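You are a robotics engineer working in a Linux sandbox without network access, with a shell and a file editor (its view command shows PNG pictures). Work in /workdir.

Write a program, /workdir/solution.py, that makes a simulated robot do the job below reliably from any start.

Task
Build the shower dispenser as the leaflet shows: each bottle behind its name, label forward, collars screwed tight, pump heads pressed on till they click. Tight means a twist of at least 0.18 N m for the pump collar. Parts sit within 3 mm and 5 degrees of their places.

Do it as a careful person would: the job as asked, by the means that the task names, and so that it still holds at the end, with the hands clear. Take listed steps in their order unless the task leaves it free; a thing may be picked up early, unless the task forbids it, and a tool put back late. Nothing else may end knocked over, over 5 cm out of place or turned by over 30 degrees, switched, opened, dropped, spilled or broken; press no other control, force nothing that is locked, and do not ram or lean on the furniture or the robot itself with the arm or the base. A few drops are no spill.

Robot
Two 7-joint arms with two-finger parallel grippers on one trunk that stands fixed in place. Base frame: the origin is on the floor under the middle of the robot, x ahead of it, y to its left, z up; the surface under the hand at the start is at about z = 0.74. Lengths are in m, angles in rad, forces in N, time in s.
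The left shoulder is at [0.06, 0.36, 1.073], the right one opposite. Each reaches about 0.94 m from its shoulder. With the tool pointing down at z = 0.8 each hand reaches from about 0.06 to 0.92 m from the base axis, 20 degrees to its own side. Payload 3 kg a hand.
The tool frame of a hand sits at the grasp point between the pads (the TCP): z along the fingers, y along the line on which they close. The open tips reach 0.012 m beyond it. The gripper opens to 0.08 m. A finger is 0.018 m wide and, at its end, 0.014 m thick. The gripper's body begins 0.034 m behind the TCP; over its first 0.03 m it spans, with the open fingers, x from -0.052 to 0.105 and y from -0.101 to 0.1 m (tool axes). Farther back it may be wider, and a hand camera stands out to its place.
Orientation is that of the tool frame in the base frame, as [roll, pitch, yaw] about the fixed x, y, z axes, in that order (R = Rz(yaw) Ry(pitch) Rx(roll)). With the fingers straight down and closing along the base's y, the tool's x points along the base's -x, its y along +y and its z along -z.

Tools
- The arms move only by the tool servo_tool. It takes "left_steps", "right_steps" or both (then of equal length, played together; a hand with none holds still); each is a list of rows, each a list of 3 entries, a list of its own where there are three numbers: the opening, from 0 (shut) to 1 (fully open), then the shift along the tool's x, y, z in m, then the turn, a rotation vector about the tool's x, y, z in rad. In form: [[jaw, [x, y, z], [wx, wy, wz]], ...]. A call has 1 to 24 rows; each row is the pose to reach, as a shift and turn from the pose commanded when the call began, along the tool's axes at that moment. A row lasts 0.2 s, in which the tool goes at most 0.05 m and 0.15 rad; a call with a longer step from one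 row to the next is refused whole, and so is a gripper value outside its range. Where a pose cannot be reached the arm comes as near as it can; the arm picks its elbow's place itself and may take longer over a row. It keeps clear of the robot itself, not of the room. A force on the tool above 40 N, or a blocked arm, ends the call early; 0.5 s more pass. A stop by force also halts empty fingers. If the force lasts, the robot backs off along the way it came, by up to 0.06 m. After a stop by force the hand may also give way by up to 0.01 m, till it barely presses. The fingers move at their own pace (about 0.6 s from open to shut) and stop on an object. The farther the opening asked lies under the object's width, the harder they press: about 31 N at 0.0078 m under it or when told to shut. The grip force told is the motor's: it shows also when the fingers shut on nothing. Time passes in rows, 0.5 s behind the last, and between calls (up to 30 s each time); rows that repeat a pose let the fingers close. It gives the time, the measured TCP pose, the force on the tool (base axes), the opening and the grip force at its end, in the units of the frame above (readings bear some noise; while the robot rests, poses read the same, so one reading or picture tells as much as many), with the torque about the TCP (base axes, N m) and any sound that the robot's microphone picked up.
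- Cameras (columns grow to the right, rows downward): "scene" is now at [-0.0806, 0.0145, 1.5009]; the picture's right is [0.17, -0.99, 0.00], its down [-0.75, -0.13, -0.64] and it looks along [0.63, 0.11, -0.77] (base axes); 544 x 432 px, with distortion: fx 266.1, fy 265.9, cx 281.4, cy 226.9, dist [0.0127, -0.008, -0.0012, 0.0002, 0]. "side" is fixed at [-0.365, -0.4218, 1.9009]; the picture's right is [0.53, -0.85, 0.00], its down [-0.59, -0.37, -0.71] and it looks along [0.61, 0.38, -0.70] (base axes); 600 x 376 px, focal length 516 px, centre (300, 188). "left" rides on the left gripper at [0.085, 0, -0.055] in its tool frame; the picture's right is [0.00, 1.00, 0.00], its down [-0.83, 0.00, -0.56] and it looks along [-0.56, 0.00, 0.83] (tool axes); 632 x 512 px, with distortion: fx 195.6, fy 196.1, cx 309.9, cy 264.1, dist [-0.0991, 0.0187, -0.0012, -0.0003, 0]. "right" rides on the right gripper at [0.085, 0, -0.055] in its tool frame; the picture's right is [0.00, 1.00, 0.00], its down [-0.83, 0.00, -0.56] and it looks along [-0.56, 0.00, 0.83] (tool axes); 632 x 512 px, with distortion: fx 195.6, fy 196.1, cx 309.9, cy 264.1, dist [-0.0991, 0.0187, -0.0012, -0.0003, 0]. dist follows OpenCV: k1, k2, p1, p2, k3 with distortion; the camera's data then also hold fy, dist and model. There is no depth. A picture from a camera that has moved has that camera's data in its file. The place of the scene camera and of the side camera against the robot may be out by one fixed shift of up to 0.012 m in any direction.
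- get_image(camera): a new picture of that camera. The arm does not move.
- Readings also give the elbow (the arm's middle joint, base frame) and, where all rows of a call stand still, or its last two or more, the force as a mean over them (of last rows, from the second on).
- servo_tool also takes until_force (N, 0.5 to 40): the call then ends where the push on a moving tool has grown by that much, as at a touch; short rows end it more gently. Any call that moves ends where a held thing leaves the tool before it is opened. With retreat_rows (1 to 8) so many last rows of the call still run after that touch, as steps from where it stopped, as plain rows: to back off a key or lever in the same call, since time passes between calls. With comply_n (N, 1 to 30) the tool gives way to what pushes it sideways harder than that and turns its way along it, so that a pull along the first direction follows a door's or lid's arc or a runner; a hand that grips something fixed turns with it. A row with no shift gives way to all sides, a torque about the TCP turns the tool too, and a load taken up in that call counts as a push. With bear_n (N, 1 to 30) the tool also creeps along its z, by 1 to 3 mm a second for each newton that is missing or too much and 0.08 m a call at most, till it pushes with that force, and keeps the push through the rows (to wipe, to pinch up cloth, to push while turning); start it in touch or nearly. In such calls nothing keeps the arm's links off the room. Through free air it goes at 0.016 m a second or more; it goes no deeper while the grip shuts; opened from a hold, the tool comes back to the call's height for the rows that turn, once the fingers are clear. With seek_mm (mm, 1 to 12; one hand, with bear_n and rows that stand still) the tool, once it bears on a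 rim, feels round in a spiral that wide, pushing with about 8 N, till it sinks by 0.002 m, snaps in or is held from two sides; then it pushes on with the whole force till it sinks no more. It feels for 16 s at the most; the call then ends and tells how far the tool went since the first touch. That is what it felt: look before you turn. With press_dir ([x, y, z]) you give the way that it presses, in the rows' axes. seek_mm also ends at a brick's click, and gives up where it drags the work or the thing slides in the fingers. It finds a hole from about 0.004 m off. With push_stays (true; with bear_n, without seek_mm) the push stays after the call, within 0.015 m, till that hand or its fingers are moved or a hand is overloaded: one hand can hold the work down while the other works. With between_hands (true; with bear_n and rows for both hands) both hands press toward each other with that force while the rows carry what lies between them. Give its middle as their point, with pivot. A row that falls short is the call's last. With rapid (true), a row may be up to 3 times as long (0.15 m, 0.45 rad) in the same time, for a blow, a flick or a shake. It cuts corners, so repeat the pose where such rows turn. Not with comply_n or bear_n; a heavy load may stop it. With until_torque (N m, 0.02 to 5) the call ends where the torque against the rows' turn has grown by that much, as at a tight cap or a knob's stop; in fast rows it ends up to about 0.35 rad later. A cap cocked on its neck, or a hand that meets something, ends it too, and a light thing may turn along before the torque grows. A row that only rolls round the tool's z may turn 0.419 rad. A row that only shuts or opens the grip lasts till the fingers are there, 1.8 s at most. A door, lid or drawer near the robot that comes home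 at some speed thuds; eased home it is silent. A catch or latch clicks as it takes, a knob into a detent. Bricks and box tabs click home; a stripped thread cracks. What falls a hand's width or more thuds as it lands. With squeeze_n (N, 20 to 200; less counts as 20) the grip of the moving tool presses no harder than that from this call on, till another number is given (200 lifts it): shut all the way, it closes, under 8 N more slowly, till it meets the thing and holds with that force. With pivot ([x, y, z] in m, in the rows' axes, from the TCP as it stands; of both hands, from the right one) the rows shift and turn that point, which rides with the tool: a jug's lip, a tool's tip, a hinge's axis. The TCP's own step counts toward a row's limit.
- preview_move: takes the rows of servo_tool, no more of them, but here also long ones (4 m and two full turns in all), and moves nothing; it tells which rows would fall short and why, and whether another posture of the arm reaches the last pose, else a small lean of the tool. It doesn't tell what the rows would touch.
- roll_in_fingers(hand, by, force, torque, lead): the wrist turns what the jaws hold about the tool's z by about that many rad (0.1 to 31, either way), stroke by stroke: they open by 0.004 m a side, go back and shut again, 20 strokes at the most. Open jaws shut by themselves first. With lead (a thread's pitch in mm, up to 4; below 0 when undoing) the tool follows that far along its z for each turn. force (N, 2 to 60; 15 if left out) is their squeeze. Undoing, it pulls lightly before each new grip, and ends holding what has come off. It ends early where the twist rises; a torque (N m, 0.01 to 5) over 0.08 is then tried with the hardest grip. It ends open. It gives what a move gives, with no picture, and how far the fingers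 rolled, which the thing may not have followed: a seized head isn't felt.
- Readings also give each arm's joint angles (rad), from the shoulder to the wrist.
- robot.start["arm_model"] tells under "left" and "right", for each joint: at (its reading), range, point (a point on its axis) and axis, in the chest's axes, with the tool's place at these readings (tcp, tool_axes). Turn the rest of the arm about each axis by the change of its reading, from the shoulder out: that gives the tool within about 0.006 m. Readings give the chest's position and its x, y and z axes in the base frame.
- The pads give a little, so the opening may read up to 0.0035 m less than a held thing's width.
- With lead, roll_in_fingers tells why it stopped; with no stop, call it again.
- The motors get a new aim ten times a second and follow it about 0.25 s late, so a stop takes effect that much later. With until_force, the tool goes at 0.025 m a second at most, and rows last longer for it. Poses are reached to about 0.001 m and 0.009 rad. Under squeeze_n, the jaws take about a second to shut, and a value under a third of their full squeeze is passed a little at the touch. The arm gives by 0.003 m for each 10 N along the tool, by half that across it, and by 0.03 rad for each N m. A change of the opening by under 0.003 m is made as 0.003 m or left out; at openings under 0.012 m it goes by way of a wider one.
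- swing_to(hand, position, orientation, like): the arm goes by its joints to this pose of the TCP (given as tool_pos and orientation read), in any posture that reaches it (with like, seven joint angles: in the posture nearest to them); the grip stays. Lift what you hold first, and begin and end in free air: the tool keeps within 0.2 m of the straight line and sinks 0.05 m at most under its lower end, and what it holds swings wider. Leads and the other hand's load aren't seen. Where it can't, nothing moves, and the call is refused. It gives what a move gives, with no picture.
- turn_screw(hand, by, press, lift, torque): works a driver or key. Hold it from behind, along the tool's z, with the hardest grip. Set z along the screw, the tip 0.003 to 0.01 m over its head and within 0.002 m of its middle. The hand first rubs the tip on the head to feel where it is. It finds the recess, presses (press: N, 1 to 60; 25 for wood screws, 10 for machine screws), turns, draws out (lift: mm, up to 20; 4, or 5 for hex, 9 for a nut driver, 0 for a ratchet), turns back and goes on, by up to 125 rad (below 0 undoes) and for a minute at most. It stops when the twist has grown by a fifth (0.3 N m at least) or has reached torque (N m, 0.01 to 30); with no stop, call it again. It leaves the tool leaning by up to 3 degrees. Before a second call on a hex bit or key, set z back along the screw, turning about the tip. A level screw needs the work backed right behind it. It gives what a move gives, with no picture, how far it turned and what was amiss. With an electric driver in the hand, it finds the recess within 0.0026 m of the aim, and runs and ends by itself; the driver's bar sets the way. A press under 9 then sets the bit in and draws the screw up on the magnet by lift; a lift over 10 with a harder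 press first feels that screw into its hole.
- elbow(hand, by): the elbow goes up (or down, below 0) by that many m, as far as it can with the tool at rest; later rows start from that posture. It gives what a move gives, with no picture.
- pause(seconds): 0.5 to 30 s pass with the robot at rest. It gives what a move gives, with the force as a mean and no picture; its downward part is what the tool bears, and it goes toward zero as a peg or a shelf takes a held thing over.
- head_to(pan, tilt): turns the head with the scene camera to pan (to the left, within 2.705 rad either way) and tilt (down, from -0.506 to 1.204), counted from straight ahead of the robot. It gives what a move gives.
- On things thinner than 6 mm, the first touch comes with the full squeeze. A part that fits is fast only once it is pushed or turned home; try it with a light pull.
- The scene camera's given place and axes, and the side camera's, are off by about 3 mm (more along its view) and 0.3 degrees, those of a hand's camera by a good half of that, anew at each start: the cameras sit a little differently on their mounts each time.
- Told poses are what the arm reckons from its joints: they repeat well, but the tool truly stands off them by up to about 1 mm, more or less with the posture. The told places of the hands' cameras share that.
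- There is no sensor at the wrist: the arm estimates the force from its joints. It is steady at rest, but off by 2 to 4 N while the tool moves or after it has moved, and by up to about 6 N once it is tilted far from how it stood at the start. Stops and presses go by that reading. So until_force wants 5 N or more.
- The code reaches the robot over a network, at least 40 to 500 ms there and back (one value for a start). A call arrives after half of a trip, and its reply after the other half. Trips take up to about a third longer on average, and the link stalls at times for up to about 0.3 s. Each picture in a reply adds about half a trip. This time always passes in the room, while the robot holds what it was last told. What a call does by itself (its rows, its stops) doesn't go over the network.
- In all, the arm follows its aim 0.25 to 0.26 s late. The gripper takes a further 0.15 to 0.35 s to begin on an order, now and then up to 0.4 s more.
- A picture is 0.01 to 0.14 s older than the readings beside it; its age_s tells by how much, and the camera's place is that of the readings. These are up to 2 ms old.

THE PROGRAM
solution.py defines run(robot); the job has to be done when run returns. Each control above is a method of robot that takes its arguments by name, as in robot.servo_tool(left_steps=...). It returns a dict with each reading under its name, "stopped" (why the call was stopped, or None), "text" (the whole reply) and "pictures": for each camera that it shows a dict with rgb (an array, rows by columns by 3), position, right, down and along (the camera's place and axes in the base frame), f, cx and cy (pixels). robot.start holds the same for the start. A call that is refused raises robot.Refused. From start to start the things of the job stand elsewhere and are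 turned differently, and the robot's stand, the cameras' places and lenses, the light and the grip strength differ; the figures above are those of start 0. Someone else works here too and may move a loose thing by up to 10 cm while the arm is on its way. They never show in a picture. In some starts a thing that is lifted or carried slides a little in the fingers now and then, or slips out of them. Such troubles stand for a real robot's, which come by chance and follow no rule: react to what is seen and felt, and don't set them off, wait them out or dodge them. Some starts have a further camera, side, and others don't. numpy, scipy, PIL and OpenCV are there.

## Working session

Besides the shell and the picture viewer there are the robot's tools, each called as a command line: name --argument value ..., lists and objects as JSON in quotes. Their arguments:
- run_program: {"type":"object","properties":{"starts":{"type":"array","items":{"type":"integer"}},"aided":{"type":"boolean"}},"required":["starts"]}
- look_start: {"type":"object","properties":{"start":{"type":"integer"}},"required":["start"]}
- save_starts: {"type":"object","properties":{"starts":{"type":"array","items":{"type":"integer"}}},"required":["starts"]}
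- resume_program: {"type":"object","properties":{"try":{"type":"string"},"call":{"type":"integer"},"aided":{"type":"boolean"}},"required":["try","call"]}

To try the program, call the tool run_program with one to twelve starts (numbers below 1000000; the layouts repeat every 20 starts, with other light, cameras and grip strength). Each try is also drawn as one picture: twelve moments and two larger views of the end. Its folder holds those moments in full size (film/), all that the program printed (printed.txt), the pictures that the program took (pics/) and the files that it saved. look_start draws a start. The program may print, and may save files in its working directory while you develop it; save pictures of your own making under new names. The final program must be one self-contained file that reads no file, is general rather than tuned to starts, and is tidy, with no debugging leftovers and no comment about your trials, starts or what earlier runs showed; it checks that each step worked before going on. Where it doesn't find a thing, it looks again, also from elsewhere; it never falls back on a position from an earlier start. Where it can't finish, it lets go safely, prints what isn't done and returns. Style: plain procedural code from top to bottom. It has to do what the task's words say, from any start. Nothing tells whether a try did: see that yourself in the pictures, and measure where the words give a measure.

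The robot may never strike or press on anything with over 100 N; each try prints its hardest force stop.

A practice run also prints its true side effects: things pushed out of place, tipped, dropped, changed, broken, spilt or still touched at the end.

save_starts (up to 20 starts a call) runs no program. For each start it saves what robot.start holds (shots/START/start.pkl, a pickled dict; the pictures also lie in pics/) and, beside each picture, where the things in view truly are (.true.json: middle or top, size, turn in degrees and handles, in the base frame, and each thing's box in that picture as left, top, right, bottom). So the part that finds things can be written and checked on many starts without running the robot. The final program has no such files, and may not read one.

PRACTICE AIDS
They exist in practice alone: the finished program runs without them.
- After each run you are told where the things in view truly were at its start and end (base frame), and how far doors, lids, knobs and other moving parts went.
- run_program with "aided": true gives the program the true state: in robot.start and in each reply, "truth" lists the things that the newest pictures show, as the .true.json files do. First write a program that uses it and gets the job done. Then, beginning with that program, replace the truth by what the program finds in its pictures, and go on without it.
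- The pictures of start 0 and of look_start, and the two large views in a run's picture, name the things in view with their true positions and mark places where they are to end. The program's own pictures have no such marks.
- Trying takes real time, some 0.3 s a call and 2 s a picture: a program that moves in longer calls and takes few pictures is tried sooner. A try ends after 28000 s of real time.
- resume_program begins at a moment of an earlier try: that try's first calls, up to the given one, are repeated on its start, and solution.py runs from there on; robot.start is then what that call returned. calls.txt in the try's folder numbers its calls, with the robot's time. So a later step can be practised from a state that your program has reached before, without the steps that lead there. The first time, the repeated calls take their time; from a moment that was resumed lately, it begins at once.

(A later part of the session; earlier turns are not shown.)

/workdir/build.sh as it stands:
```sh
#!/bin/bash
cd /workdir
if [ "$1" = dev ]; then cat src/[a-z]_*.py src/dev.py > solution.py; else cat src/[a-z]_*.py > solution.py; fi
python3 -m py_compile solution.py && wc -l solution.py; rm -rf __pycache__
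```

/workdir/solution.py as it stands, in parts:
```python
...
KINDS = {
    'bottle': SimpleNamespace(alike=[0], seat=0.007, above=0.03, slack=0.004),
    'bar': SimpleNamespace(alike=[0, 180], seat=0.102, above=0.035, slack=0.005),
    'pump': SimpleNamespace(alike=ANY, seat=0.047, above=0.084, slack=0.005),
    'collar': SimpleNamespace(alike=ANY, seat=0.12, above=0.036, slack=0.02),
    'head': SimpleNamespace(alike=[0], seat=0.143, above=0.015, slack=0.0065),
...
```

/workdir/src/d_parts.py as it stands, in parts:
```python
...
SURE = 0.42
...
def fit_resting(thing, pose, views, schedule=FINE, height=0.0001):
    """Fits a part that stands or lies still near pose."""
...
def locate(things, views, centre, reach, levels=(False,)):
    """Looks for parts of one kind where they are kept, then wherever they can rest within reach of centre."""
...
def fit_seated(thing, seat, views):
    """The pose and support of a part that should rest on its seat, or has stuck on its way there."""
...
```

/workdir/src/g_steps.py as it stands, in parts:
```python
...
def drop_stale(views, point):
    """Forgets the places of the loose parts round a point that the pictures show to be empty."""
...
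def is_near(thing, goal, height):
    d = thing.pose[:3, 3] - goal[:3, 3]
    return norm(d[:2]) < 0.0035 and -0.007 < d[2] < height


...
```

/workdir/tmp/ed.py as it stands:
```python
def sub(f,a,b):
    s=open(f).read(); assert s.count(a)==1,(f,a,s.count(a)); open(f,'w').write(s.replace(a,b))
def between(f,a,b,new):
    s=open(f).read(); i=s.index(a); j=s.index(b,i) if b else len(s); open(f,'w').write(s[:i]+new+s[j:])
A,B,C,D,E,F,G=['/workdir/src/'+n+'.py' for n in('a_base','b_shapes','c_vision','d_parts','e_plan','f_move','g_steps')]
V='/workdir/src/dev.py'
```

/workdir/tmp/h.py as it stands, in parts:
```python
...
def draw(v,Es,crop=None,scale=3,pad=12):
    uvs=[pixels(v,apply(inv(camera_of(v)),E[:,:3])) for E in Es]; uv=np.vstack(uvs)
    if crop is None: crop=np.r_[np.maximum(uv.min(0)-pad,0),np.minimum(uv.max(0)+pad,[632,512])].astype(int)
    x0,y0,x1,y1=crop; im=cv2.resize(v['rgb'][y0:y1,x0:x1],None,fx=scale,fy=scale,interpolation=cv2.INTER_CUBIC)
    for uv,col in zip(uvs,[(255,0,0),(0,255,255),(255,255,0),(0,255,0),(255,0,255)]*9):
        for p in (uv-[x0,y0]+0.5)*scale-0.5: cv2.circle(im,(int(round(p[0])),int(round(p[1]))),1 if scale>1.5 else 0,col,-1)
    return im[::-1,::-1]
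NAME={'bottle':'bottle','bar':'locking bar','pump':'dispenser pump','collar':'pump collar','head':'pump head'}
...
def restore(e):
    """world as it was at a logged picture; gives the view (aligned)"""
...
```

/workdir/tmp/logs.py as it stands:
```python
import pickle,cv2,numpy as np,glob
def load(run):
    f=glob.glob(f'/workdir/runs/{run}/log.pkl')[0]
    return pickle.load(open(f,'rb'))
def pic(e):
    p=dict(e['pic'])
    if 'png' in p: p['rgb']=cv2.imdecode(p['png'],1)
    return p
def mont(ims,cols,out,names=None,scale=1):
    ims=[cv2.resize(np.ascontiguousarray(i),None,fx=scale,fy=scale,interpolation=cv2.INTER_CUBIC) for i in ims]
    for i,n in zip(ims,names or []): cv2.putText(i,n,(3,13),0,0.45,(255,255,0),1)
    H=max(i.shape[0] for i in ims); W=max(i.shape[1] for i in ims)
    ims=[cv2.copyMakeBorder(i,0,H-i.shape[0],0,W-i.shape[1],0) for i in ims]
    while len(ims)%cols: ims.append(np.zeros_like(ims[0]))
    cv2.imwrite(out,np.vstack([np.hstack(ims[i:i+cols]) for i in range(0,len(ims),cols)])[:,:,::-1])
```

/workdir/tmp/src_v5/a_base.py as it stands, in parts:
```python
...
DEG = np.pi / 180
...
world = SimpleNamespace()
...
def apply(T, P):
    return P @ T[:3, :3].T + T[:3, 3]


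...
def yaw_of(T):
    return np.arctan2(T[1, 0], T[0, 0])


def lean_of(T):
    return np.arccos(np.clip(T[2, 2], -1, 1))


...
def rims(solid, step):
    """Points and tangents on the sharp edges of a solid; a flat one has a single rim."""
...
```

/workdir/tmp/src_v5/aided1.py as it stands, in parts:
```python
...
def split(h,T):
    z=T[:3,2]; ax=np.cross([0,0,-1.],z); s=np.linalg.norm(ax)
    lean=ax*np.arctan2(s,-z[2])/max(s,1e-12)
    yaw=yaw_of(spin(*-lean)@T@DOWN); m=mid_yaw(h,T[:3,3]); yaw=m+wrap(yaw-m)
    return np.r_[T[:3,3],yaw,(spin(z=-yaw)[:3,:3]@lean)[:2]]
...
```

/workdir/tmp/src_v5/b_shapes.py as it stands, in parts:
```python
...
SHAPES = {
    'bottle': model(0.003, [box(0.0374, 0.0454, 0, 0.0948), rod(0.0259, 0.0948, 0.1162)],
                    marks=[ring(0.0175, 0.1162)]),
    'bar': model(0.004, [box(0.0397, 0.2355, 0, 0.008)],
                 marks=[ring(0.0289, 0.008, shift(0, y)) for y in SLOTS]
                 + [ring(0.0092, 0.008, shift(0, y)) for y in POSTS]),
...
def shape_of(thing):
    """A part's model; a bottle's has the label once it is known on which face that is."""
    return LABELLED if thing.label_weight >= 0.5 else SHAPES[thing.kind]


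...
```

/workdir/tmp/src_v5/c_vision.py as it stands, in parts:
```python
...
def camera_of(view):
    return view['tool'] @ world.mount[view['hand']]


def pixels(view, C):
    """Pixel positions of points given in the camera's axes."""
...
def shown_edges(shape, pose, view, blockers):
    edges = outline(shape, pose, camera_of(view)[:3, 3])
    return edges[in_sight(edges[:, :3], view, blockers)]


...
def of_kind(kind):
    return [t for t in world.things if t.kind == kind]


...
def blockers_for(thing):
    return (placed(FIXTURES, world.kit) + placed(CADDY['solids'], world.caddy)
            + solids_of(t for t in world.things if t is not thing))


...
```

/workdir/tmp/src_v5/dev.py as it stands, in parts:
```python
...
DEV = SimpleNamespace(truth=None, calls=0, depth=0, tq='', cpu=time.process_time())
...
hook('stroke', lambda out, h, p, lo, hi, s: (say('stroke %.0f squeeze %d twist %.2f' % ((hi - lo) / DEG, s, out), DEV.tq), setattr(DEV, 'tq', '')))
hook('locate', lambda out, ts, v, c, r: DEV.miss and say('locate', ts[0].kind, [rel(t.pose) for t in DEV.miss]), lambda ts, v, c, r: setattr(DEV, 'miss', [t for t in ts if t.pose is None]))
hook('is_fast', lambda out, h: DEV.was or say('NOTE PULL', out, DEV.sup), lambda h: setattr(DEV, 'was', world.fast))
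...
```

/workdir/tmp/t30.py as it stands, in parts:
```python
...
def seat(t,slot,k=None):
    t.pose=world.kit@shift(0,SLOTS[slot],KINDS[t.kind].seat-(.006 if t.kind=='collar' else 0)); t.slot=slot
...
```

run_program --starts '[320,321,322,323,324,325,326,327]' --aided true

```text
start 320: the program ran to its end; ended at 143 s after 68 calls; force stops 0; side effects: none; picture: runs/037_start320/film.png
truly, at the start (base frame, m): locking bar middle [0.42, 0.1, 0.764], turned -90.0 degrees; square shampoo bottle middle [0.534, 0.339, 0.81], turned -100.0 degrees; dispenser pump middle [0.62, -0.08, 0.808], turned -90.0 degrees; square conditioner bottle middle [0.62, 0.28, 0.81], turned -90.0 degrees; dispenser pump middle [0.62, -0.14, 0.808], turned -90.0 degrees; square shower gel bottle middle [0.602, 0.388, 0.81], turned 88.0 degrees; dispenser pump middle [0.62, -0.2, 0.808], turned -90.0 degrees; pump collar middle [0.53, -0.075, 0.759], turned -90.0 degrees; pump head middle [0.436, -0.075, 0.761], turned -90.0 degrees; pump collar middle [0.53, -0.141, 0.759], turned -90.0 degrees; pump head middle [0.436, -0.141, 0.761], turned -90.0 degrees; pump collar middle [0.53, -0.207, 0.759], turned -90.0 degrees; pump head middle [0.467, -0.184, 0.761], turned 123.0 degrees; letter flap of flat 7 middle [0.662, -0.496, 1.04], turned to -0.0 degrees (shut 0.0, open 80.0); letter box door of flat 7 middle [0.662, -0.496, 1.007], turned to 0.0 degrees (shut 0.0, open 88.0); letter box lock of flat 7 middle [0.562, -0.51, 0.99], turned to 0.0 degrees (shut 0.0, open 90.0)
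truly, at the end (base frame, m): locking bar middle [0.42, 0.1, 0.764], turned -90.0 degrees; square shampoo bottle middle [0.534, 0.339, 0.81], turned -100.0 degrees; dispenser pump middle [0.62, -0.08, 0.808], turned -90.0 degrees; square conditioner bottle middle [0.574, 0.137, 0.84], turned -91.0 degrees; dispenser pump middle [0.62, -0.14, 0.808], turned -90.0 degrees; square shower gel bottle middle [0.56, 0.033, 0.817], turned -90.0 degrees; dispenser pump middle [0.62, -0.2, 0.808], turned -90.0 degrees; pump collar middle [0.53, -0.075, 0.759], turned -90.0 degrees; pump head middle [0.436, -0.075, 0.761], turned -90.0 degrees; pump collar middle [0.53, -0.141, 0.759], turned -90.0 degrees; pump head middle [0.436, -0.141, 0.761], turned -90.0 degrees; pump collar middle [0.53, -0.207, 0.759], turned -90.0 degrees; pump head middle [0.467, -0.184, 0.761], turned 123.0 degrees; dispenser caddy middle [0.56, 0.1, 0.817], turned -90.0 degrees; grey work board middle [0.53, 0.1, 0.786], turned -90.0 degrees; letter flap of flat 8 middle [0.392, -0.496, 1.04], turned to -0.0 degrees (shut 0.0, open 80.0)
truly, parts that move: letter flap of flat 7 turns from 0 (shut) to 80 (open) degrees: -0 at the start, -0 to -0 on the way, -0 at the end; letter box door of flat 7 turns from 0 (shut) to 88 (open) degrees: 0 at the start, 0 to 0 on the way, 0 at the end; letter box lock of flat 7 turns from 0 (shut) to 90 (open) degrees: 0 at the start, 0 to 0 on the way, 0 at the end; letter flap of flat 8 turns from 0 (shut) to 80 (open) degrees: -0 at the start, -0 to -0 on the way, -0 at the end; letter box door of flat 8 turns from 0 (shut) to 88 (open) degrees: 0 at the start, 0 to 0 on the way, 0 at the end; letter box door of flat 6 turns from 0 (shut) to 88 (open) degrees: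 0 at the start, 0 to 0 on the way, 0 at the end
CRASH TypeError('<lambda>() takes 4 positional arguments but 5 were given')

start 321: the program ran to its end; ended at 122 s after 64 calls; force stops 0; side effects: none; picture: runs/037_start321/film.png
truly, at the start (base frame, m): locking bar middle [0.47, 0.15, 0.764], turned -90.0 degrees; square shampoo bottle middle [0.57, 0.4, 0.81], turned -90.0 degrees; dispenser pump middle [0.67, -0.03, 0.808], turned -90.0 degrees; square conditioner bottle middle [0.67, 0.33, 0.81], turned -90.0 degrees; dispenser pump middle [0.67, -0.09, 0.808], turned -90.0 degrees; square shower gel bottle middle [0.67, 0.44, 0.81], turned -90.0 degrees; dispenser pump middle [0.67, -0.15, 0.808], turned -90.0 degrees; pump collar middle [0.58, -0.025, 0.759], turned -90.0 degrees; pump head middle [0.486, -0.025, 0.761], turned -90.0 degrees; pump collar middle [0.58, -0.091, 0.759], turned -90.0 degrees; pump head middle [0.486, -0.091, 0.761], turned -90.0 degrees; pump collar middle [0.58, -0.157, 0.759], turned -90.0 degrees; pump head middle [0.48, -0.169, 0.761], turned -95.0 degrees; letter box lock of flat 5 middle [0.612, -0.46, 1.115], turned to 0.0 degrees (shut 0.0, open 90.0); letter box lock of flat 7 middle [0.612, -0.46, 0.99], turned to 0.0 degrees (shut 0.0, open 90.0); letter flap of flat 7 middle [0.712, -0.446, 1.04], turned to -0.0 degrees (shut 0.0, open 80.0)
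truly, at the end (base frame, m): locking bar middle [0.47, 0.15, 0.764], turned -90.0 degrees; square shampoo bottle middle [0.57, 0.4, 0.81], turned -90.0 degrees; dispenser pump middle [0.67, -0.03, 0.808], turned -90.0 degrees; square conditioner bottle middle [0.714, 0.231, 0.771], turned -101.0 degrees; dispenser pump middle [0.67, -0.09, 0.808], turned -90.0 degrees; square shower gel bottle middle [0.61, 0.082, 0.817], turned -89.0 degrees; dispenser pump middle [0.67, -0.15, 0.808], turned -90.0 degrees; pump collar middle [0.58, -0.025, 0.759], turned -90.0 degrees; pump head middle [0.486, -0.025, 0.761], turned -90.0 degrees; pump collar middle [0.58, -0.091, 0.759], turned -90.0 degrees; pump head middle [0.486, -0.091, 0.761], turned -90.0 degrees; pump collar middle [0.58, -0.157, 0.759], turned -90.0 degrees; pump head middle [0.48, -0.169, 0.761], turned -95.0 degrees; dispenser caddy middle [0.61, 0.15, 0.817], turned -90.0 degrees; grey work board middle [0.58, 0.15, 0.786], turned -90.0 degrees; letter flap of flat 8 middle [0.442, -0.446, 1.04], turned to -0.0 degrees (shut 0.0, open 80.0)
truly, parts that move: letter box lock of flat 5 turns from 0 (shut) to 90 (open) degrees: 0 at the start, 0 to 0 on the way, 0 at the end; letter box lock of flat 7 turns from 0 (shut) to 90 (open) degrees: 0 at the start, 0 to 0 on the way, 0 at the end; letter flap of flat 7 turns from 0 (shut) to 80 (open) degrees: -0 at the start, -0 to -0 on the way, -0 at the end; letter flap of flat 8 turns from 0 (shut) to 80 (open) degrees: -0 at the start, -0 to -0 on the way, -0 at the end; letter box door of flat 8 turns from 0 (shut) to 88 (open) degrees: 0 at the start, 0 to 0 on the way, 0 at the end; letter box door of flat 6 turns from 0 (shut) to 88 (open) degrees: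 0 at the start, 0 to 0 on the way, 0 at the end
CRASH TypeError('<lambda>() takes 4 positional arguments but 5 were given')

start 322: the program ran to its end; ended at 103 s after 44 calls; force stops 0; side effects: none; picture: runs/037_start322/film.png
truly, at the start (base frame, m): locking bar middle [0.62, 0.05, 0.764], turned -90.0 degrees; square shampoo bottle middle [0.72, 0.3, 0.81], turned -90.0 degrees; dispenser pump middle [0.82, -0.13, 0.808], turned -90.0 degrees; square conditioner bottle middle [0.82, 0.23, 0.81], turned -90.0 degrees; dispenser pump middle [0.82, -0.19, 0.808], turned -90.0 degrees; square shower gel bottle middle [0.832, 0.355, 0.81], turned 2.0 degrees; dispenser pump middle [0.82, -0.25, 0.808], turned -90.0 degrees; pump collar middle [0.73, -0.125, 0.759], turned -90.0 degrees; pump head middle [0.636, -0.125, 0.761], turned -90.0 degrees; pump collar middle [0.739, -0.184, 0.759], turned -84.0 degrees; pump head middle [0.636, -0.191, 0.761], turned -90.0 degrees; pump collar middle [0.739, -0.274, 0.759], turned -63.0 degrees; pump head middle [0.636, -0.257, 0.761], turned -90.0 degrees; letter flap of flat 8 middle [0.592, -0.546, 1.04], turned to -0.0 degrees (shut 0.0, open 80.0); letter box door of flat 8 middle [0.592, -0.546, 1.007], turned to 0.0 degrees (shut 0.0, open 88.0); letter box door of flat 6 middle [0.592, -0.546, 1.132], turned to 0.0 degrees (shut 0.0, open 88.0)
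truly, at the end (base frame, m): locking bar middle [0.62, 0.05, 0.764], turned -90.0 degrees; square shampoo bottle middle [0.72, 0.3, 0.81], turned -90.0 degrees; dispenser pump middle [0.82, -0.13, 0.808], turned -90.0 degrees; square conditioner bottle middle [0.82, 0.23, 0.81], turned -90.0 degrees; dispenser pump middle [0.82, -0.19, 0.808], turned -90.0 degrees; square shower gel bottle middle [0.819, 0.28, 0.81], turned -16.0 degrees; dispenser pump middle [0.82, -0.25, 0.808], turned -90.0 degrees; pump collar middle [0.73, -0.125, 0.759], turned -90.0 degrees; pump head middle [0.636, -0.125, 0.761], turned -90.0 degrees; pump collar middle [0.739, -0.184, 0.759], turned -84.0 degrees; pump head middle [0.636, -0.191, 0.761], turned -90.0 degrees; pump collar middle [0.739, -0.274, 0.759], turned -63.0 degrees; pump head middle [0.636, -0.257, 0.761], turned -90.0 degrees; dispenser caddy middle [0.76, 0.05, 0.817], turned -90.0 degrees; grey work board middle [0.73, 0.05, 0.786], turned -90.0 degrees; letter flap of flat 8 middle [0.592, -0.546, 1.04], turned to -0.0 degrees (shut 0.0, open 80.0)
truly, parts that move: letter flap of flat 8 turns from 0 (shut) to 80 (open) degrees: -0 at the start, -0 to -0 on the way, -0 at the end; letter box door of flat 8 turns from 0 (shut) to 88 (open) degrees: 0 at the start, 0 to 0 on the way, 0 at the end; letter box door of flat 6 turns from 0 (shut) to 88 (open) degrees: 0 at the start, 0 to 0 on the way, 0 at the end; letter box door of flat 7 turns from 0 (shut) to 88 (open) degrees: 0 at the start, 0 to 0 on the way, 0 at the end; letter flap of flat 7 turns from 0 (shut) to 80 (open) degrees: -0 at the start, -0 to -0 on the way, -0 at the end
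CRASH TypeError('<lambda>() takes 4 positional arguments but 5 were given')

start 323: the program ran to its end; ended at 95 s after 44 calls; force stops 0; side effects: none; picture: runs/037_start323/film.png
truly, at the start (base frame, m): locking bar middle [0.57, 0.0, 0.764], turned -90.0 degrees; square shampoo bottle middle [0.665, 0.237, 0.81], turned -69.0 degrees; dispenser pump middle [0.77, -0.18, 0.808], turned -90.0 degrees; square conditioner bottle middle [0.77, 0.18, 0.81], turned -90.0 degrees; dispenser pump middle [0.77, -0.24, 0.808], turned -90.0 degrees; square shower gel bottle middle [0.77, 0.29, 0.81], turned -90.0 degrees; dispenser pump middle [0.77, -0.3, 0.808], turned -90.0 degrees; pump collar middle [0.68, -0.175, 0.759], turned -90.0 degrees; pump head middle [0.586, -0.175, 0.761], turned -90.0 degrees; pump collar middle [0.68, -0.241, 0.759], turned -90.0 degrees; pump head middle [0.586, -0.241, 0.761], turned -90.0 degrees; pump collar middle [0.68, -0.307, 0.759], turned -90.0 degrees; pump head middle [0.586, -0.307, 0.761], turned -90.0 degrees; letter box door of flat 6 middle [0.542, -0.596, 1.132], turned to 0.0 degrees (shut 0.0, open 88.0); letter flap of flat 8 middle [0.542, -0.596, 1.04], turned to -0.0 degrees (shut 0.0, open 80.0); letter flap of flat 6 middle [0.542, -0.596, 1.165], turned to -0.0 degrees (shut 0.0, open 80.0)
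truly, at the end (base frame, m): locking bar middle [0.57, 0.0, 0.764], turned -90.0 degrees; square shampoo bottle middle [0.665, 0.237, 0.81], turned -69.0 degrees; dispenser pump middle [0.77, -0.18, 0.808], turned -90.0 degrees; square conditioner bottle middle [0.77, 0.18, 0.81], turned -90.0 degrees; dispenser pump middle [0.77, -0.24, 0.808], turned -90.0 degrees; square shower gel bottle middle [0.704, 0.055, 0.805], turned -13.0 degrees; dispenser pump middle [0.77, -0.3, 0.808], turned -90.0 degrees; pump collar middle [0.68, -0.175, 0.759], turned -90.0 degrees; pump head middle [0.586, -0.175, 0.761], turned -90.0 degrees; pump collar middle [0.68, -0.241, 0.759], turned -90.0 degrees; pump head middle [0.586, -0.241, 0.761], turned -90.0 degrees; pump collar middle [0.68, -0.307, 0.759], turned -90.0 degrees; pump head middle [0.586, -0.307, 0.761], turned -90.0 degrees; dispenser caddy middle [0.71, 0.0, 0.817], turned -90.0 degrees; grey work board middle [0.68, 0.0, 0.786], turned -90.0 degrees; letter flap of flat 8 middle [0.542, -0.596, 1.04], turned to -0.0 degrees (shut 0.0, open 80.0)
truly, parts that move: letter box door of flat 6 turns from 0 (shut) to 88 (open) degrees: 0 at the start, 0 to 0 on the way, 0 at the end; letter flap of flat 8 turns from 0 (shut) to 80 (open) degrees: -0 at the start, -0 to -0 on the way, -0 at the end; letter flap of flat 6 turns from 0 (shut) to 80 (open) degrees: -0 at the start, -0 to -0 on the way, -0 at the end; letter box door of flat 7 turns from 0 (shut) to 88 (open) degrees: 0 at the start, 0 to 0 on the way, 0 at the end; letter flap of flat 7 turns from 0 (shut) to 80 (open) degrees: -0 at the start, -0 to -0 on the way, -0 at the end; letter box door of flat 8 turns from 0 (shut) to 88 (open) degrees: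 0 at the start, 0 to 0 on the way, 0 at the end
CRASH TypeError('<lambda>() takes 4 positional arguments but 5 were given')

start 324: the program ran to its end; ended at 122 s after 64 calls; force stops 0; side effects: none; picture: runs/037_start324/film.png
truly, at the start (base frame, m): locking bar middle [0.62, 0.0, 0.764], turned -90.0 degrees; square shampoo bottle middle [0.706, 0.239, 0.81], turned 178.0 degrees; dispenser pump middle [0.82, -0.18, 0.808], turned -90.0 degrees; square conditioner bottle middle [0.82, 0.18, 0.81], turned -90.0 degrees; dispenser pump middle [0.82, -0.24, 0.808], turned -90.0 degrees; square shower gel bottle middle [0.82, 0.29, 0.81], turned -90.0 degrees; dispenser pump middle [0.82, -0.3, 0.808], turned -90.0 degrees; pump collar middle [0.73, -0.175, 0.759], turned -90.0 degrees; pump head middle [0.641, -0.155, 0.761], turned -90.0 degrees; pump collar middle [0.73, -0.241, 0.759], turned -90.0 degrees; pump head middle [0.636, -0.241, 0.761], turned -90.0 degrees; pump collar middle [0.73, -0.307, 0.759], turned -90.0 degrees; pump head middle [0.636, -0.307, 0.761], turned -90.0 degrees; letter flap of flat 8 middle [0.592, -0.596, 1.04], turned to -0.0 degrees (shut 0.0, open 80.0); letter box door of flat 8 middle [0.592, -0.596, 1.007], turned to 0.0 degrees (shut 0.0, open 88.0); letter box door of flat 6 middle [0.592, -0.596, 1.132], turned to 0.0 degrees (shut 0.0, open 88.0)
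truly, at the end (base frame, m): locking bar middle [0.62, 0.0, 0.764], turned -90.0 degrees; square shampoo bottle middle [0.706, 0.239, 0.81], turned 178.0 degrees; dispenser pump middle [0.82, -0.18, 0.808], turned -90.0 degrees; square conditioner bottle middle [0.881, 0.173, 0.771], turned -49.0 degrees; dispenser pump middle [0.82, -0.24, 0.808], turned -90.0 degrees; square shower gel bottle middle [0.76, -0.067, 0.817], turned -90.0 degrees; dispenser pump middle [0.82, -0.3, 0.808], turned -90.0 degrees; pump collar middle [0.73, -0.175, 0.759], turned -90.0 degrees; pump head middle [0.641, -0.155, 0.761], turned -90.0 degrees; pump collar middle [0.73, -0.241, 0.759], turned -90.0 degrees; pump head middle [0.636, -0.241, 0.761], turned -90.0 degrees; pump collar middle [0.73, -0.307, 0.759], turned -90.0 degrees; pump head middle [0.636, -0.307, 0.761], turned -90.0 degrees; dispenser caddy middle [0.76, 0.0, 0.817], turned -90.0 degrees; grey work board middle [0.73, 0.0, 0.786], turned -90.0 degrees; letter flap of flat 8 middle [0.592, -0.596, 1.04], turned to -0.0 degrees (shut 0.0, open 80.0)
truly, parts that move: letter flap of flat 8 turns from 0 (shut) to 80 (open) degrees: -0 at the start, -0 to -0 on the way, -0 at the end; letter box door of flat 8 turns from 0 (shut) to 88 (open) degrees: 0 at the start, 0 to 0 on the way, 0 at the end; letter box door of flat 6 turns from 0 (shut) to 88 (open) degrees: 0 at the start, 0 to 0 on the way, 0 at the end; letter flap of flat 7 turns from 0 (shut) to 80 (open) degrees: -0 at the start, -0 to -0 on the way, -0 at the end
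CRASH TypeError('<lambda>() takes 4 positional arguments but 5 were given')

start 325: the program ran to its end; ended at 122 s after 49 calls; force stops 0; side effects: none; picture: runs/037_start325/film.png
truly, at the start (base frame, m): locking bar middle [0.47, 0.05, 0.764], turned -90.0 degrees; square shampoo bottle middle [0.57, 0.3, 0.81], turned -90.0 degrees; dispenser pump middle [0.67, -0.13, 0.808], turned -90.0 degrees; square conditioner bottle middle [0.658, 0.238, 0.81], turned 87.0 degrees; dispenser pump middle [0.67, -0.19, 0.808], turned -90.0 degrees; square shower gel bottle middle [0.665, 0.316, 0.81], turned 37.0 degrees; dispenser pump middle [0.67, -0.25, 0.808], turned -90.0 degrees; pump collar middle [0.581, -0.107, 0.759], turned -55.0 degrees; pump head middle [0.486, -0.125, 0.761], turned -90.0 degrees; pump collar middle [0.58, -0.191, 0.759], turned -90.0 degrees; pump head middle [0.486, -0.191, 0.761], turned -90.0 degrees; pump collar middle [0.595, -0.246, 0.759], turned -169.0 degrees; pump head middle [0.486, -0.257, 0.761], turned -90.0 degrees; letter box lock of flat 7 middle [0.612, -0.56, 0.99], turned to 0.0 degrees (shut 0.0, open 90.0); letter flap of flat 7 middle [0.712, -0.546, 1.04], turned to -0.0 degrees (shut 0.0, open 80.0); letter box door of flat 7 middle [0.712, -0.546, 1.007], turned to 0.0 degrees (shut 0.0, open 88.0)
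truly, at the end (base frame, m): locking bar middle [0.47, 0.05, 0.764], turned -90.0 degrees; square shampoo bottle middle [0.57, 0.3, 0.81], turned -90.0 degrees; dispenser pump middle [0.67, -0.13, 0.808], turned -90.0 degrees; square conditioner bottle middle [0.658, 0.238, 0.81], turned 87.0 degrees; dispenser pump middle [0.67, -0.19, 0.808], turned -90.0 degrees; square shower gel bottle middle [0.677, 0.136, 0.775], turned 163.0 degrees; dispenser pump middle [0.67, -0.25, 0.808], turned -90.0 degrees; pump collar middle [0.581, -0.107, 0.759], turned -55.0 degrees; pump head middle [0.486, -0.125, 0.761], turned -90.0 degrees; pump collar middle [0.58, -0.191, 0.759], turned -90.0 degrees; pump head middle [0.486, -0.191, 0.761], turned -90.0 degrees; pump collar middle [0.595, -0.246, 0.759], turned -169.0 degrees; pump head middle [0.486, -0.257, 0.761], turned -90.0 degrees; dispenser caddy middle [0.61, 0.05, 0.817], turned -90.0 degrees; grey work board middle [0.58, 0.05, 0.786], turned -90.0 degrees; letter flap of flat 8 middle [0.442, -0.546, 1.04], turned to -0.0 degrees (shut 0.0, open 80.0)
truly, parts that move: letter box lock of flat 7 turns from 0 (shut) to 90 (open) degrees: 0 at the start, 0 to 0 on the way, 0 at the end; letter flap of flat 7 turns from 0 (shut) to 80 (open) degrees: -0 at the start, -0 to -0 on the way, -0 at the end; letter box door of flat 7 turns from 0 (shut) to 88 (open) degrees: 0 at the start, 0 to 0 on the way, 0 at the end; letter flap of flat 8 turns from 0 (shut) to 80 (open) degrees: -0 at the start, -0 to -0 on the way, -0 at the end; letter box door of flat 8 turns from 0 (shut) to 88 (open) degrees: 0 at the start, 0 to 0 on the way, 0 at the end; letter box door of flat 6 turns from 0 (shut) to 88 (open) degrees: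 0 at the start, 0 to 0 on the way, 0 at the end
CRASH TypeError('<lambda>() takes 4 positional arguments but 5 were given')

start 326: the program ran to its end; ended at 97 s after 43 calls; force stops 0; side effects: none; picture: runs/037_start326/film.png
truly, at the start (base frame, m): locking bar middle [0.47, 0.05, 0.764], turned -90.0 degrees; square shampoo bottle middle [0.57, 0.281, 0.81], turned 150.0 degrees; dispenser pump middle [0.67, -0.13, 0.808], turned -90.0 degrees; square conditioner bottle middle [0.67, 0.23, 0.81], turned -90.0 degrees; dispenser pump middle [0.67, -0.19, 0.808], turned -90.0 degrees; square shower gel bottle middle [0.675, 0.333, 0.81], turned 125.0 degrees; dispenser pump middle [0.67, -0.25, 0.808], turned -90.0 degrees; pump collar middle [0.58, -0.125, 0.759], turned -90.0 degrees; pump head middle [0.486, -0.125, 0.761], turned -90.0 degrees; pump collar middle [0.58, -0.191, 0.759], turned -90.0 degrees; pump head middle [0.486, -0.191, 0.761], turned -90.0 degrees; pump collar middle [0.594, -0.259, 0.759], turned 91.0 degrees; pump head middle [0.479, -0.262, 0.761], turned -155.0 degrees; letter box lock of flat 5 middle [0.612, -0.56, 1.115], turned to 0.0 degrees (shut 0.0, open 90.0); letter box lock of flat 7 middle [0.612, -0.56, 0.99], turned to 0.0 degrees (shut 0.0, open 90.0); letter flap of flat 7 middle [0.712, -0.546, 1.04], turned to -0.0 degrees (shut 0.0, open 80.0)
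truly, at the end (base frame, m): locking bar middle [0.47, 0.05, 0.764], turned -90.0 degrees; square shampoo bottle middle [0.57, 0.281, 0.81], turned 150.0 degrees; dispenser pump middle [0.67, -0.13, 0.808], turned -90.0 degrees; square conditioner bottle middle [0.67, 0.23, 0.81], turned -90.0 degrees; dispenser pump middle [0.67, -0.19, 0.808], turned -90.0 degrees; square shower gel bottle middle [0.61, -0.019, 0.835], turned -89.0 degrees; dispenser pump middle [0.67, -0.25, 0.808], turned -90.0 degrees; pump collar middle [0.58, -0.125, 0.759], turned -90.0 degrees; pump head middle [0.486, -0.125, 0.761], turned -90.0 degrees; pump collar middle [0.58, -0.191, 0.759], turned -90.0 degrees; pump head middle [0.486, -0.191, 0.761], turned -90.0 degrees; pump collar middle [0.594, -0.259, 0.759], turned 91.0 degrees; pump head middle [0.479, -0.262, 0.761], turned -155.0 degrees; dispenser caddy middle [0.61, 0.05, 0.817], turned -90.0 degrees; grey work board middle [0.58, 0.05, 0.786], turned -90.0 degrees; letter flap of flat 8 middle [0.442, -0.546, 1.04], turned to -0.0 degrees (shut 0.0, open 80.0)
truly, parts that move: letter box lock of flat 5 turns from 0 (shut) to 90 (open) degrees: 0 at the start, 0 to 0 on the way, 0 at the end; letter box lock of flat 7 turns from 0 (shut) to 90 (open) degrees: 0 at the start, 0 to 0 on the way, 0 at the end; letter flap of flat 7 turns from 0 (shut) to 80 (open) degrees: -0 at the start, -0 to -0 on the way, -0 at the end; letter flap of flat 8 turns from 0 (shut) to 80 (open) degrees: -0 at the start, -0 to -0 on the way, -0 at the end; letter box door of flat 8 turns from 0 (shut) to 88 (open) degrees: 0 at the start, 0 to 0 on the way, 0 at the end; letter box door of flat 6 turns from 0 (shut) to 88 (open) degrees: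 0 at the start, 0 to 0 on the way, 0 at the end
CRASH TypeError('<lambda>() takes 4 positional arguments but 5 were given')

start 327: the program ran to its end; ended at 96 s after 47 calls; force stops 0; side effects: none; picture: runs/037_start327/film.png
truly, at the start (base frame, m): locking bar middle [0.52, 0.0, 0.764], turned -90.0 degrees; square shampoo bottle middle [0.62, 0.25, 0.81], turned -90.0 degrees; dispenser pump middle [0.72, -0.18, 0.808], turned -90.0 degrees; square conditioner bottle middle [0.72, 0.18, 0.81], turned -90.0 degrees; dispenser pump middle [0.72, -0.24, 0.808], turned -90.0 degrees; square shower gel bottle middle [0.709, 0.275, 0.81], turned 42.0 degrees; dispenser pump middle [0.72, -0.3, 0.808], turned -90.0 degrees; pump collar middle [0.63, -0.175, 0.759], turned -90.0 degrees; pump head middle [0.536, -0.175, 0.761], turned -90.0 degrees; pump collar middle [0.63, -0.241, 0.759], turned -90.0 degrees; pump head middle [0.536, -0.241, 0.761], turned -90.0 degrees; pump collar middle [0.63, -0.307, 0.759], turned -90.0 degrees; pump head middle [0.537, -0.319, 0.761], turned 11.0 degrees; letter box door of flat 8 middle [0.492, -0.596, 1.007], turned to 0.0 degrees (shut 0.0, open 88.0); letter flap of flat 8 middle [0.492, -0.596, 1.04], turned to -0.0 degrees (shut 0.0, open 80.0); dispenser caddy middle [0.66, 0.0, 0.817], turned -90.0 degrees
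truly, at the end (base frame, m): locking bar middle [0.52, 0.0, 0.764], turned -90.0 degrees; square shampoo bottle middle [0.62, 0.25, 0.81], turned -90.0 degrees; dispenser pump middle [0.72, -0.18, 0.808], turned -90.0 degrees; square conditioner bottle middle [0.72, 0.18, 0.81], turned -90.0 degrees; dispenser pump middle [0.72, -0.24, 0.808], turned -90.0 degrees; square shower gel bottle middle [0.674, 0.042, 0.84], turned -47.0 degrees; dispenser pump middle [0.72, -0.3, 0.808], turned -90.0 degrees; pump collar middle [0.63, -0.175, 0.759], turned -90.0 degrees; pump head middle [0.536, -0.175, 0.761], turned -90.0 degrees; pump collar middle [0.63, -0.241, 0.759], turned -90.0 degrees; pump head middle [0.536, -0.241, 0.761], turned -90.0 degrees; pump collar middle [0.63, -0.307, 0.759], turned -90.0 degrees; pump head middle [0.537, -0.319, 0.761], turned 11.0 degrees; dispenser caddy middle [0.66, 0.0, 0.817], turned -90.0 degrees; grey work board middle [0.63, 0.0, 0.786], turned -90.0 degrees; letter flap of flat 8 middle [0.492, -0.596, 1.04], turned to -0.0 degrees (shut 0.0, open 80.0)
truly, parts that move: letter box door of flat 8 turns from 0 (shut) to 88 (open) degrees: 0 at the start, 0 to 0 on the way, 0 at the end; letter flap of flat 8 turns from 0 (shut) to 80 (open) degrees: -0 at the start, -0 to -0 on the way, -0 at the end; letter box door of flat 6 turns from 0 (shut) to 88 (open) degrees: 0 at the start, 0 to 0 on the way, 0 at the end; letter box lock of flat 7 turns from 0 (shut) to 90 (open) degrees: 0 at the start, 0 to 0 on the way, 0 at the end; letter flap of flat 7 turns from 0 (shut) to 80 (open) degrees: -0 at the start, -0 to -0 on the way, -0 at the end
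CRASH TypeError('<lambda>() takes 4 positional arguments but 5 were given')
```

```bash
cd /workdir/tmp && python3 - <<'E'
from ed import *
sub(V,"lambda out, ts, v, c, r: DEV.miss","lambda out, ts, *a: DEV.miss")
sub(V,"lambda ts, v, c, r: setattr","lambda ts, *a: setattr")
E
cat > t40.py <<'E'
"""t40.py PATTERN [out]: replays every look_round of these runs"""
from h import *
ims=[];names=[]
for d in sorted(sum([glob.glob('/workdir/runs/'+p) for p in sys.argv[1].split(',')],[])):
    run=d.split('/')[-1]; L=load(run); P=[e for e in L if 'pic' in e]
    R=[e for e in P if e['tag'].startswith('look_round') or e['tag'].startswith('_look_round')]
    for a,b in list(zip(R[::2],R[1::2]))[-1 if 'last' in sys.argv else 0:]:
        views=[restore(a),restore(b)]
        miss=[t for t in world.things if t.pose is None]
        if not miss: continue
        th=miss[0]; point=th.last_seen; t0=time.time()
        drop_stale(views,point)
        if th.seat is not None and norm((th.seat[:3,3]-point)[:2])<0.03:
            th.pose,s=fit_seated(th,th.seat,views)
            if s<SURE or not is_near(th,th.seat,0.025): th.pose=None
        locate([th],views,point,0.17,(False,True))
        tr=[(np.round(1000*apply(inv(world.kit),np.array(e['centre']))),e['yaw'],e['tilt']) for e in b['truth'] or () if NAME[th.kind] in e['name']]
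        known=[apply(inv(world.kit)@t.pose,SHAPES[t.kind]['edges'][:,:3].mean(0))*1000 for t in of_kind(th.kind) if t is not th and t.pose is not None]
        tr=[x for x in tr if all(norm((x[0]-k)[:2])>12 for k in known)]
        if th.pose is None: print(run,a['n'],th.kind,'NOT FOUND','%.0fs'%(time.time()-t0),tr)
        else:
            T=inv(world.kit)@th.pose; E=apply(T,np.vstack([rims(s,.002) for s in SHAPES[th.kind]['solids']])[:,:3])
            _,s,sh=fit_resting(th,th.pose,views)
            print(run,a['n'],th.kind,np.round((E.min(0)+E.max(0))*500),'yaw %.0f lean %.0f sup %.2f shown %.2f lab %.1f %.0fs'%(yaw_of(T)/DEG,lean_of(T)/DEG,s,sh,th.label_weight,time.time()-t0),tr)
        for v in views:
            c=apply(world.kit,tr[0][0]/1000) if tr else point
            u=pixels(v,apply(inv(camera_of(v)),c)); u=np.clip(u,90,[632-90,512-90]).astype(int)
            Es=[shown_edges(shape_of(th),th.pose,v,blockers_for(th))] if th.pose is not None else [np.zeros((1,6))]
            ims.append(draw(v,Es,crop=np.r_[u-90,u+90],scale=1.6)); names.append(run[-3:]+' %d'%a['n'])
        sys.stdout.flush()
mont(ims,4 if len(ims)<=16 else 6,'/workdir/tmp/'+(sys.argv[2] if len(sys.argv)>2 else 'm')+'.png')
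E
python3 - <<'E'
from logs import *
L=load('037_start320'); print([e['tag'] for e in L if 'pic' in e][-4:])
E
python3 t40.py '037_*'
```

```text
['outer/look', 'pick/pick', 'look_round/look', 'look_round/look']
037_start320 65 bottle [14. 37. 88.] yaw -0 lean 0 sup 0.70 shown 1.71 lab 0.4 2s [(array([13., 37., 88.]), -91.0, 0)]
037_start321 61 bottle [103.  81.  18.] yaw -87 lean 89 sup 0.43 shown 1.97 lab 1.6 6s [(array([104.,  81.,  19.]), -101.0, 90)]
037_start322 41 bottle [ 59. 230.  58.] yaw 73 lean 0 sup 0.68 shown 2.11 lab 0.0 1s [(array([ 59., 230.,  59.]), -16.0, 0)]
037_start323 41 bottle [-3. 55. 53.] yaw 22 lean 90 sup 0.72 shown 1.74 lab 0.3 10s [(array([-7., 56., 53.]), -13.0, 90)]
037_start324 61 bottle [118. 169.  18.] yaw 57 lean 89 sup 0.57 shown 1.97 lab 1.6 7s [(array([121., 173.,  20.]), -49.0, 90)]
037_start325 46 bottle [69. 85. 22.] yaw -6 lean 92 sup 0.59 shown 1.87 lab 0.4 6s [(array([66., 86., 23.]), 163.0, 90)]
037_start326 40 bottle [ -0. -66.  82.] yaw 0 lean 15 sup 0.57 shown 1.88 lab 0.3 69s [(array([  0., -69.,  83.]), -89.0, 16)]
037_start327 44 bottle [14. 42. 88.] yaw 41 lean 0 sup 0.69 shown 2.05 lab 0.0 2s [(array([13., 42., 88.]), -47.0, 0)]
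```

View /workdir/tmp/m.png

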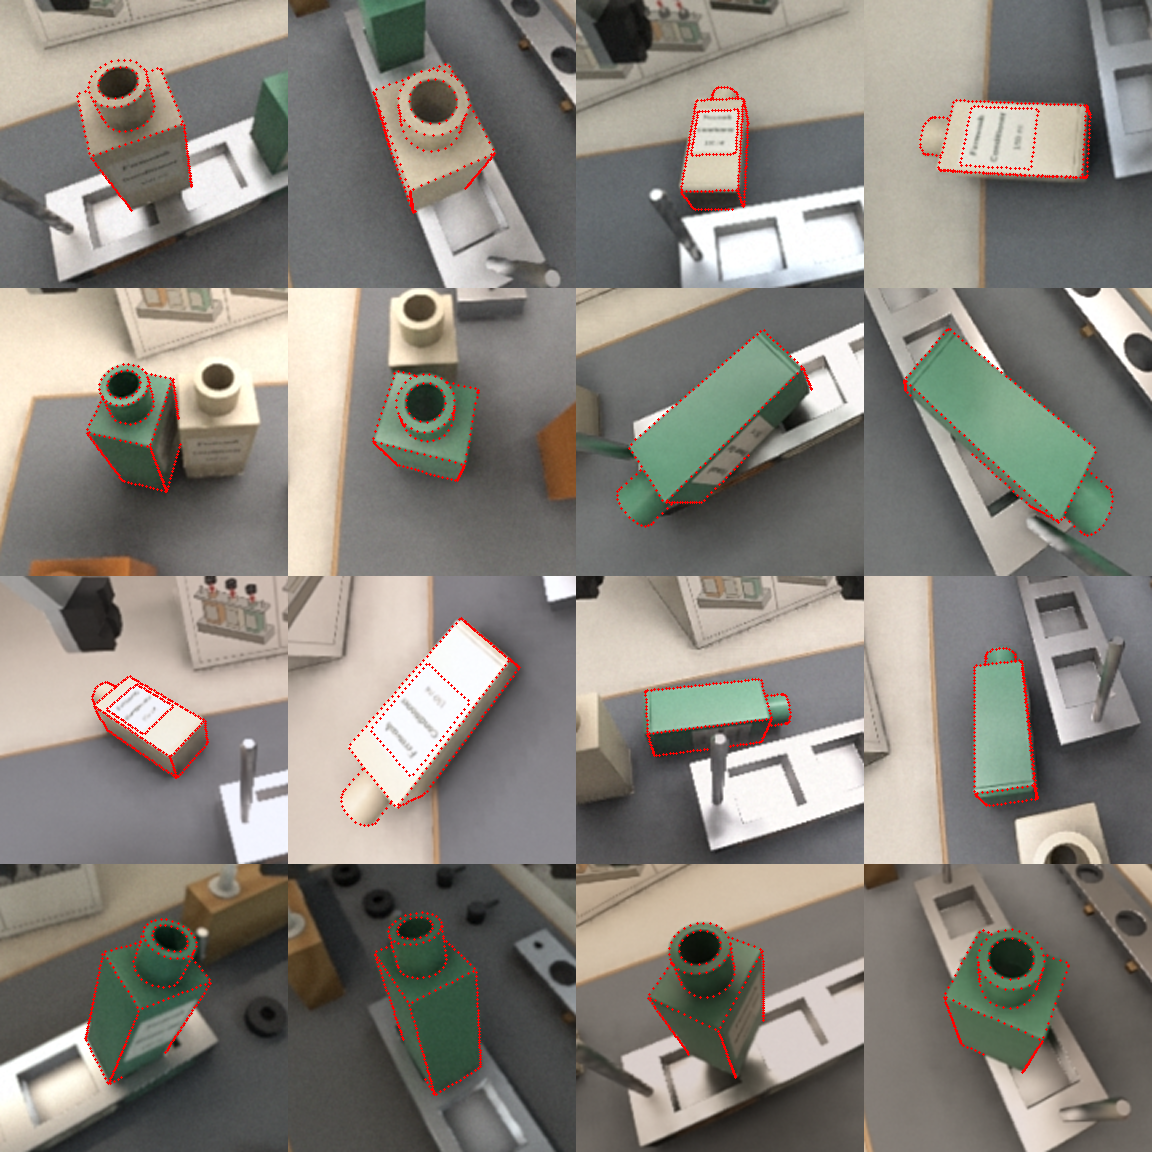

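```bash
cd /workdir && cat > tmp/mkdrop.sh <<'S'
#!/bin/bash
# mkdrop.sh KINDS SHARE RANGE GIVEUP LASTSTAGE
cd /workdir && ./build.sh dev && cat tmp/inj_drop.py >> solution.py && cat >> solution.py <<E
DROP_KINDS, DROP_SHARE, DROP_RANGE, DROP_GIVE_UP = '$1'.split(), $2, $3, $4
_build = build
class _Enough(Exception): pass
class _List(list):
    def remove(self, name):
        if name == '$5': raise _Enough
def build(undone):
    try: _build(_List())
    except _Enough: undone.clear()
E
S
chmod +x tmp/mkdrop.sh; tmp/mkdrop.sh 'bottle bar' 0.7 '(0.2, 1.0)' 1 'locking bar'; tail -12 solution.py
```

```text
1748 solution.py
        DROP.failed = getattr(DROP, 'failed', 0) + 1
        if DROP.failed >= DROP_GIVE_UP:
            raise RuntimeError('not found')
DROP_KINDS, DROP_SHARE, DROP_RANGE, DROP_GIVE_UP = 'bottle bar'.split(), 0.7, (0.2, 1.0), 1
_build = build
class _Enough(Exception): pass
class _List(list):
    def remove(self, name):
        if name == 'locking bar': raise _Enough
def build(undone):
    try: _build(_List())
    except _Enough: undone.clear()
```

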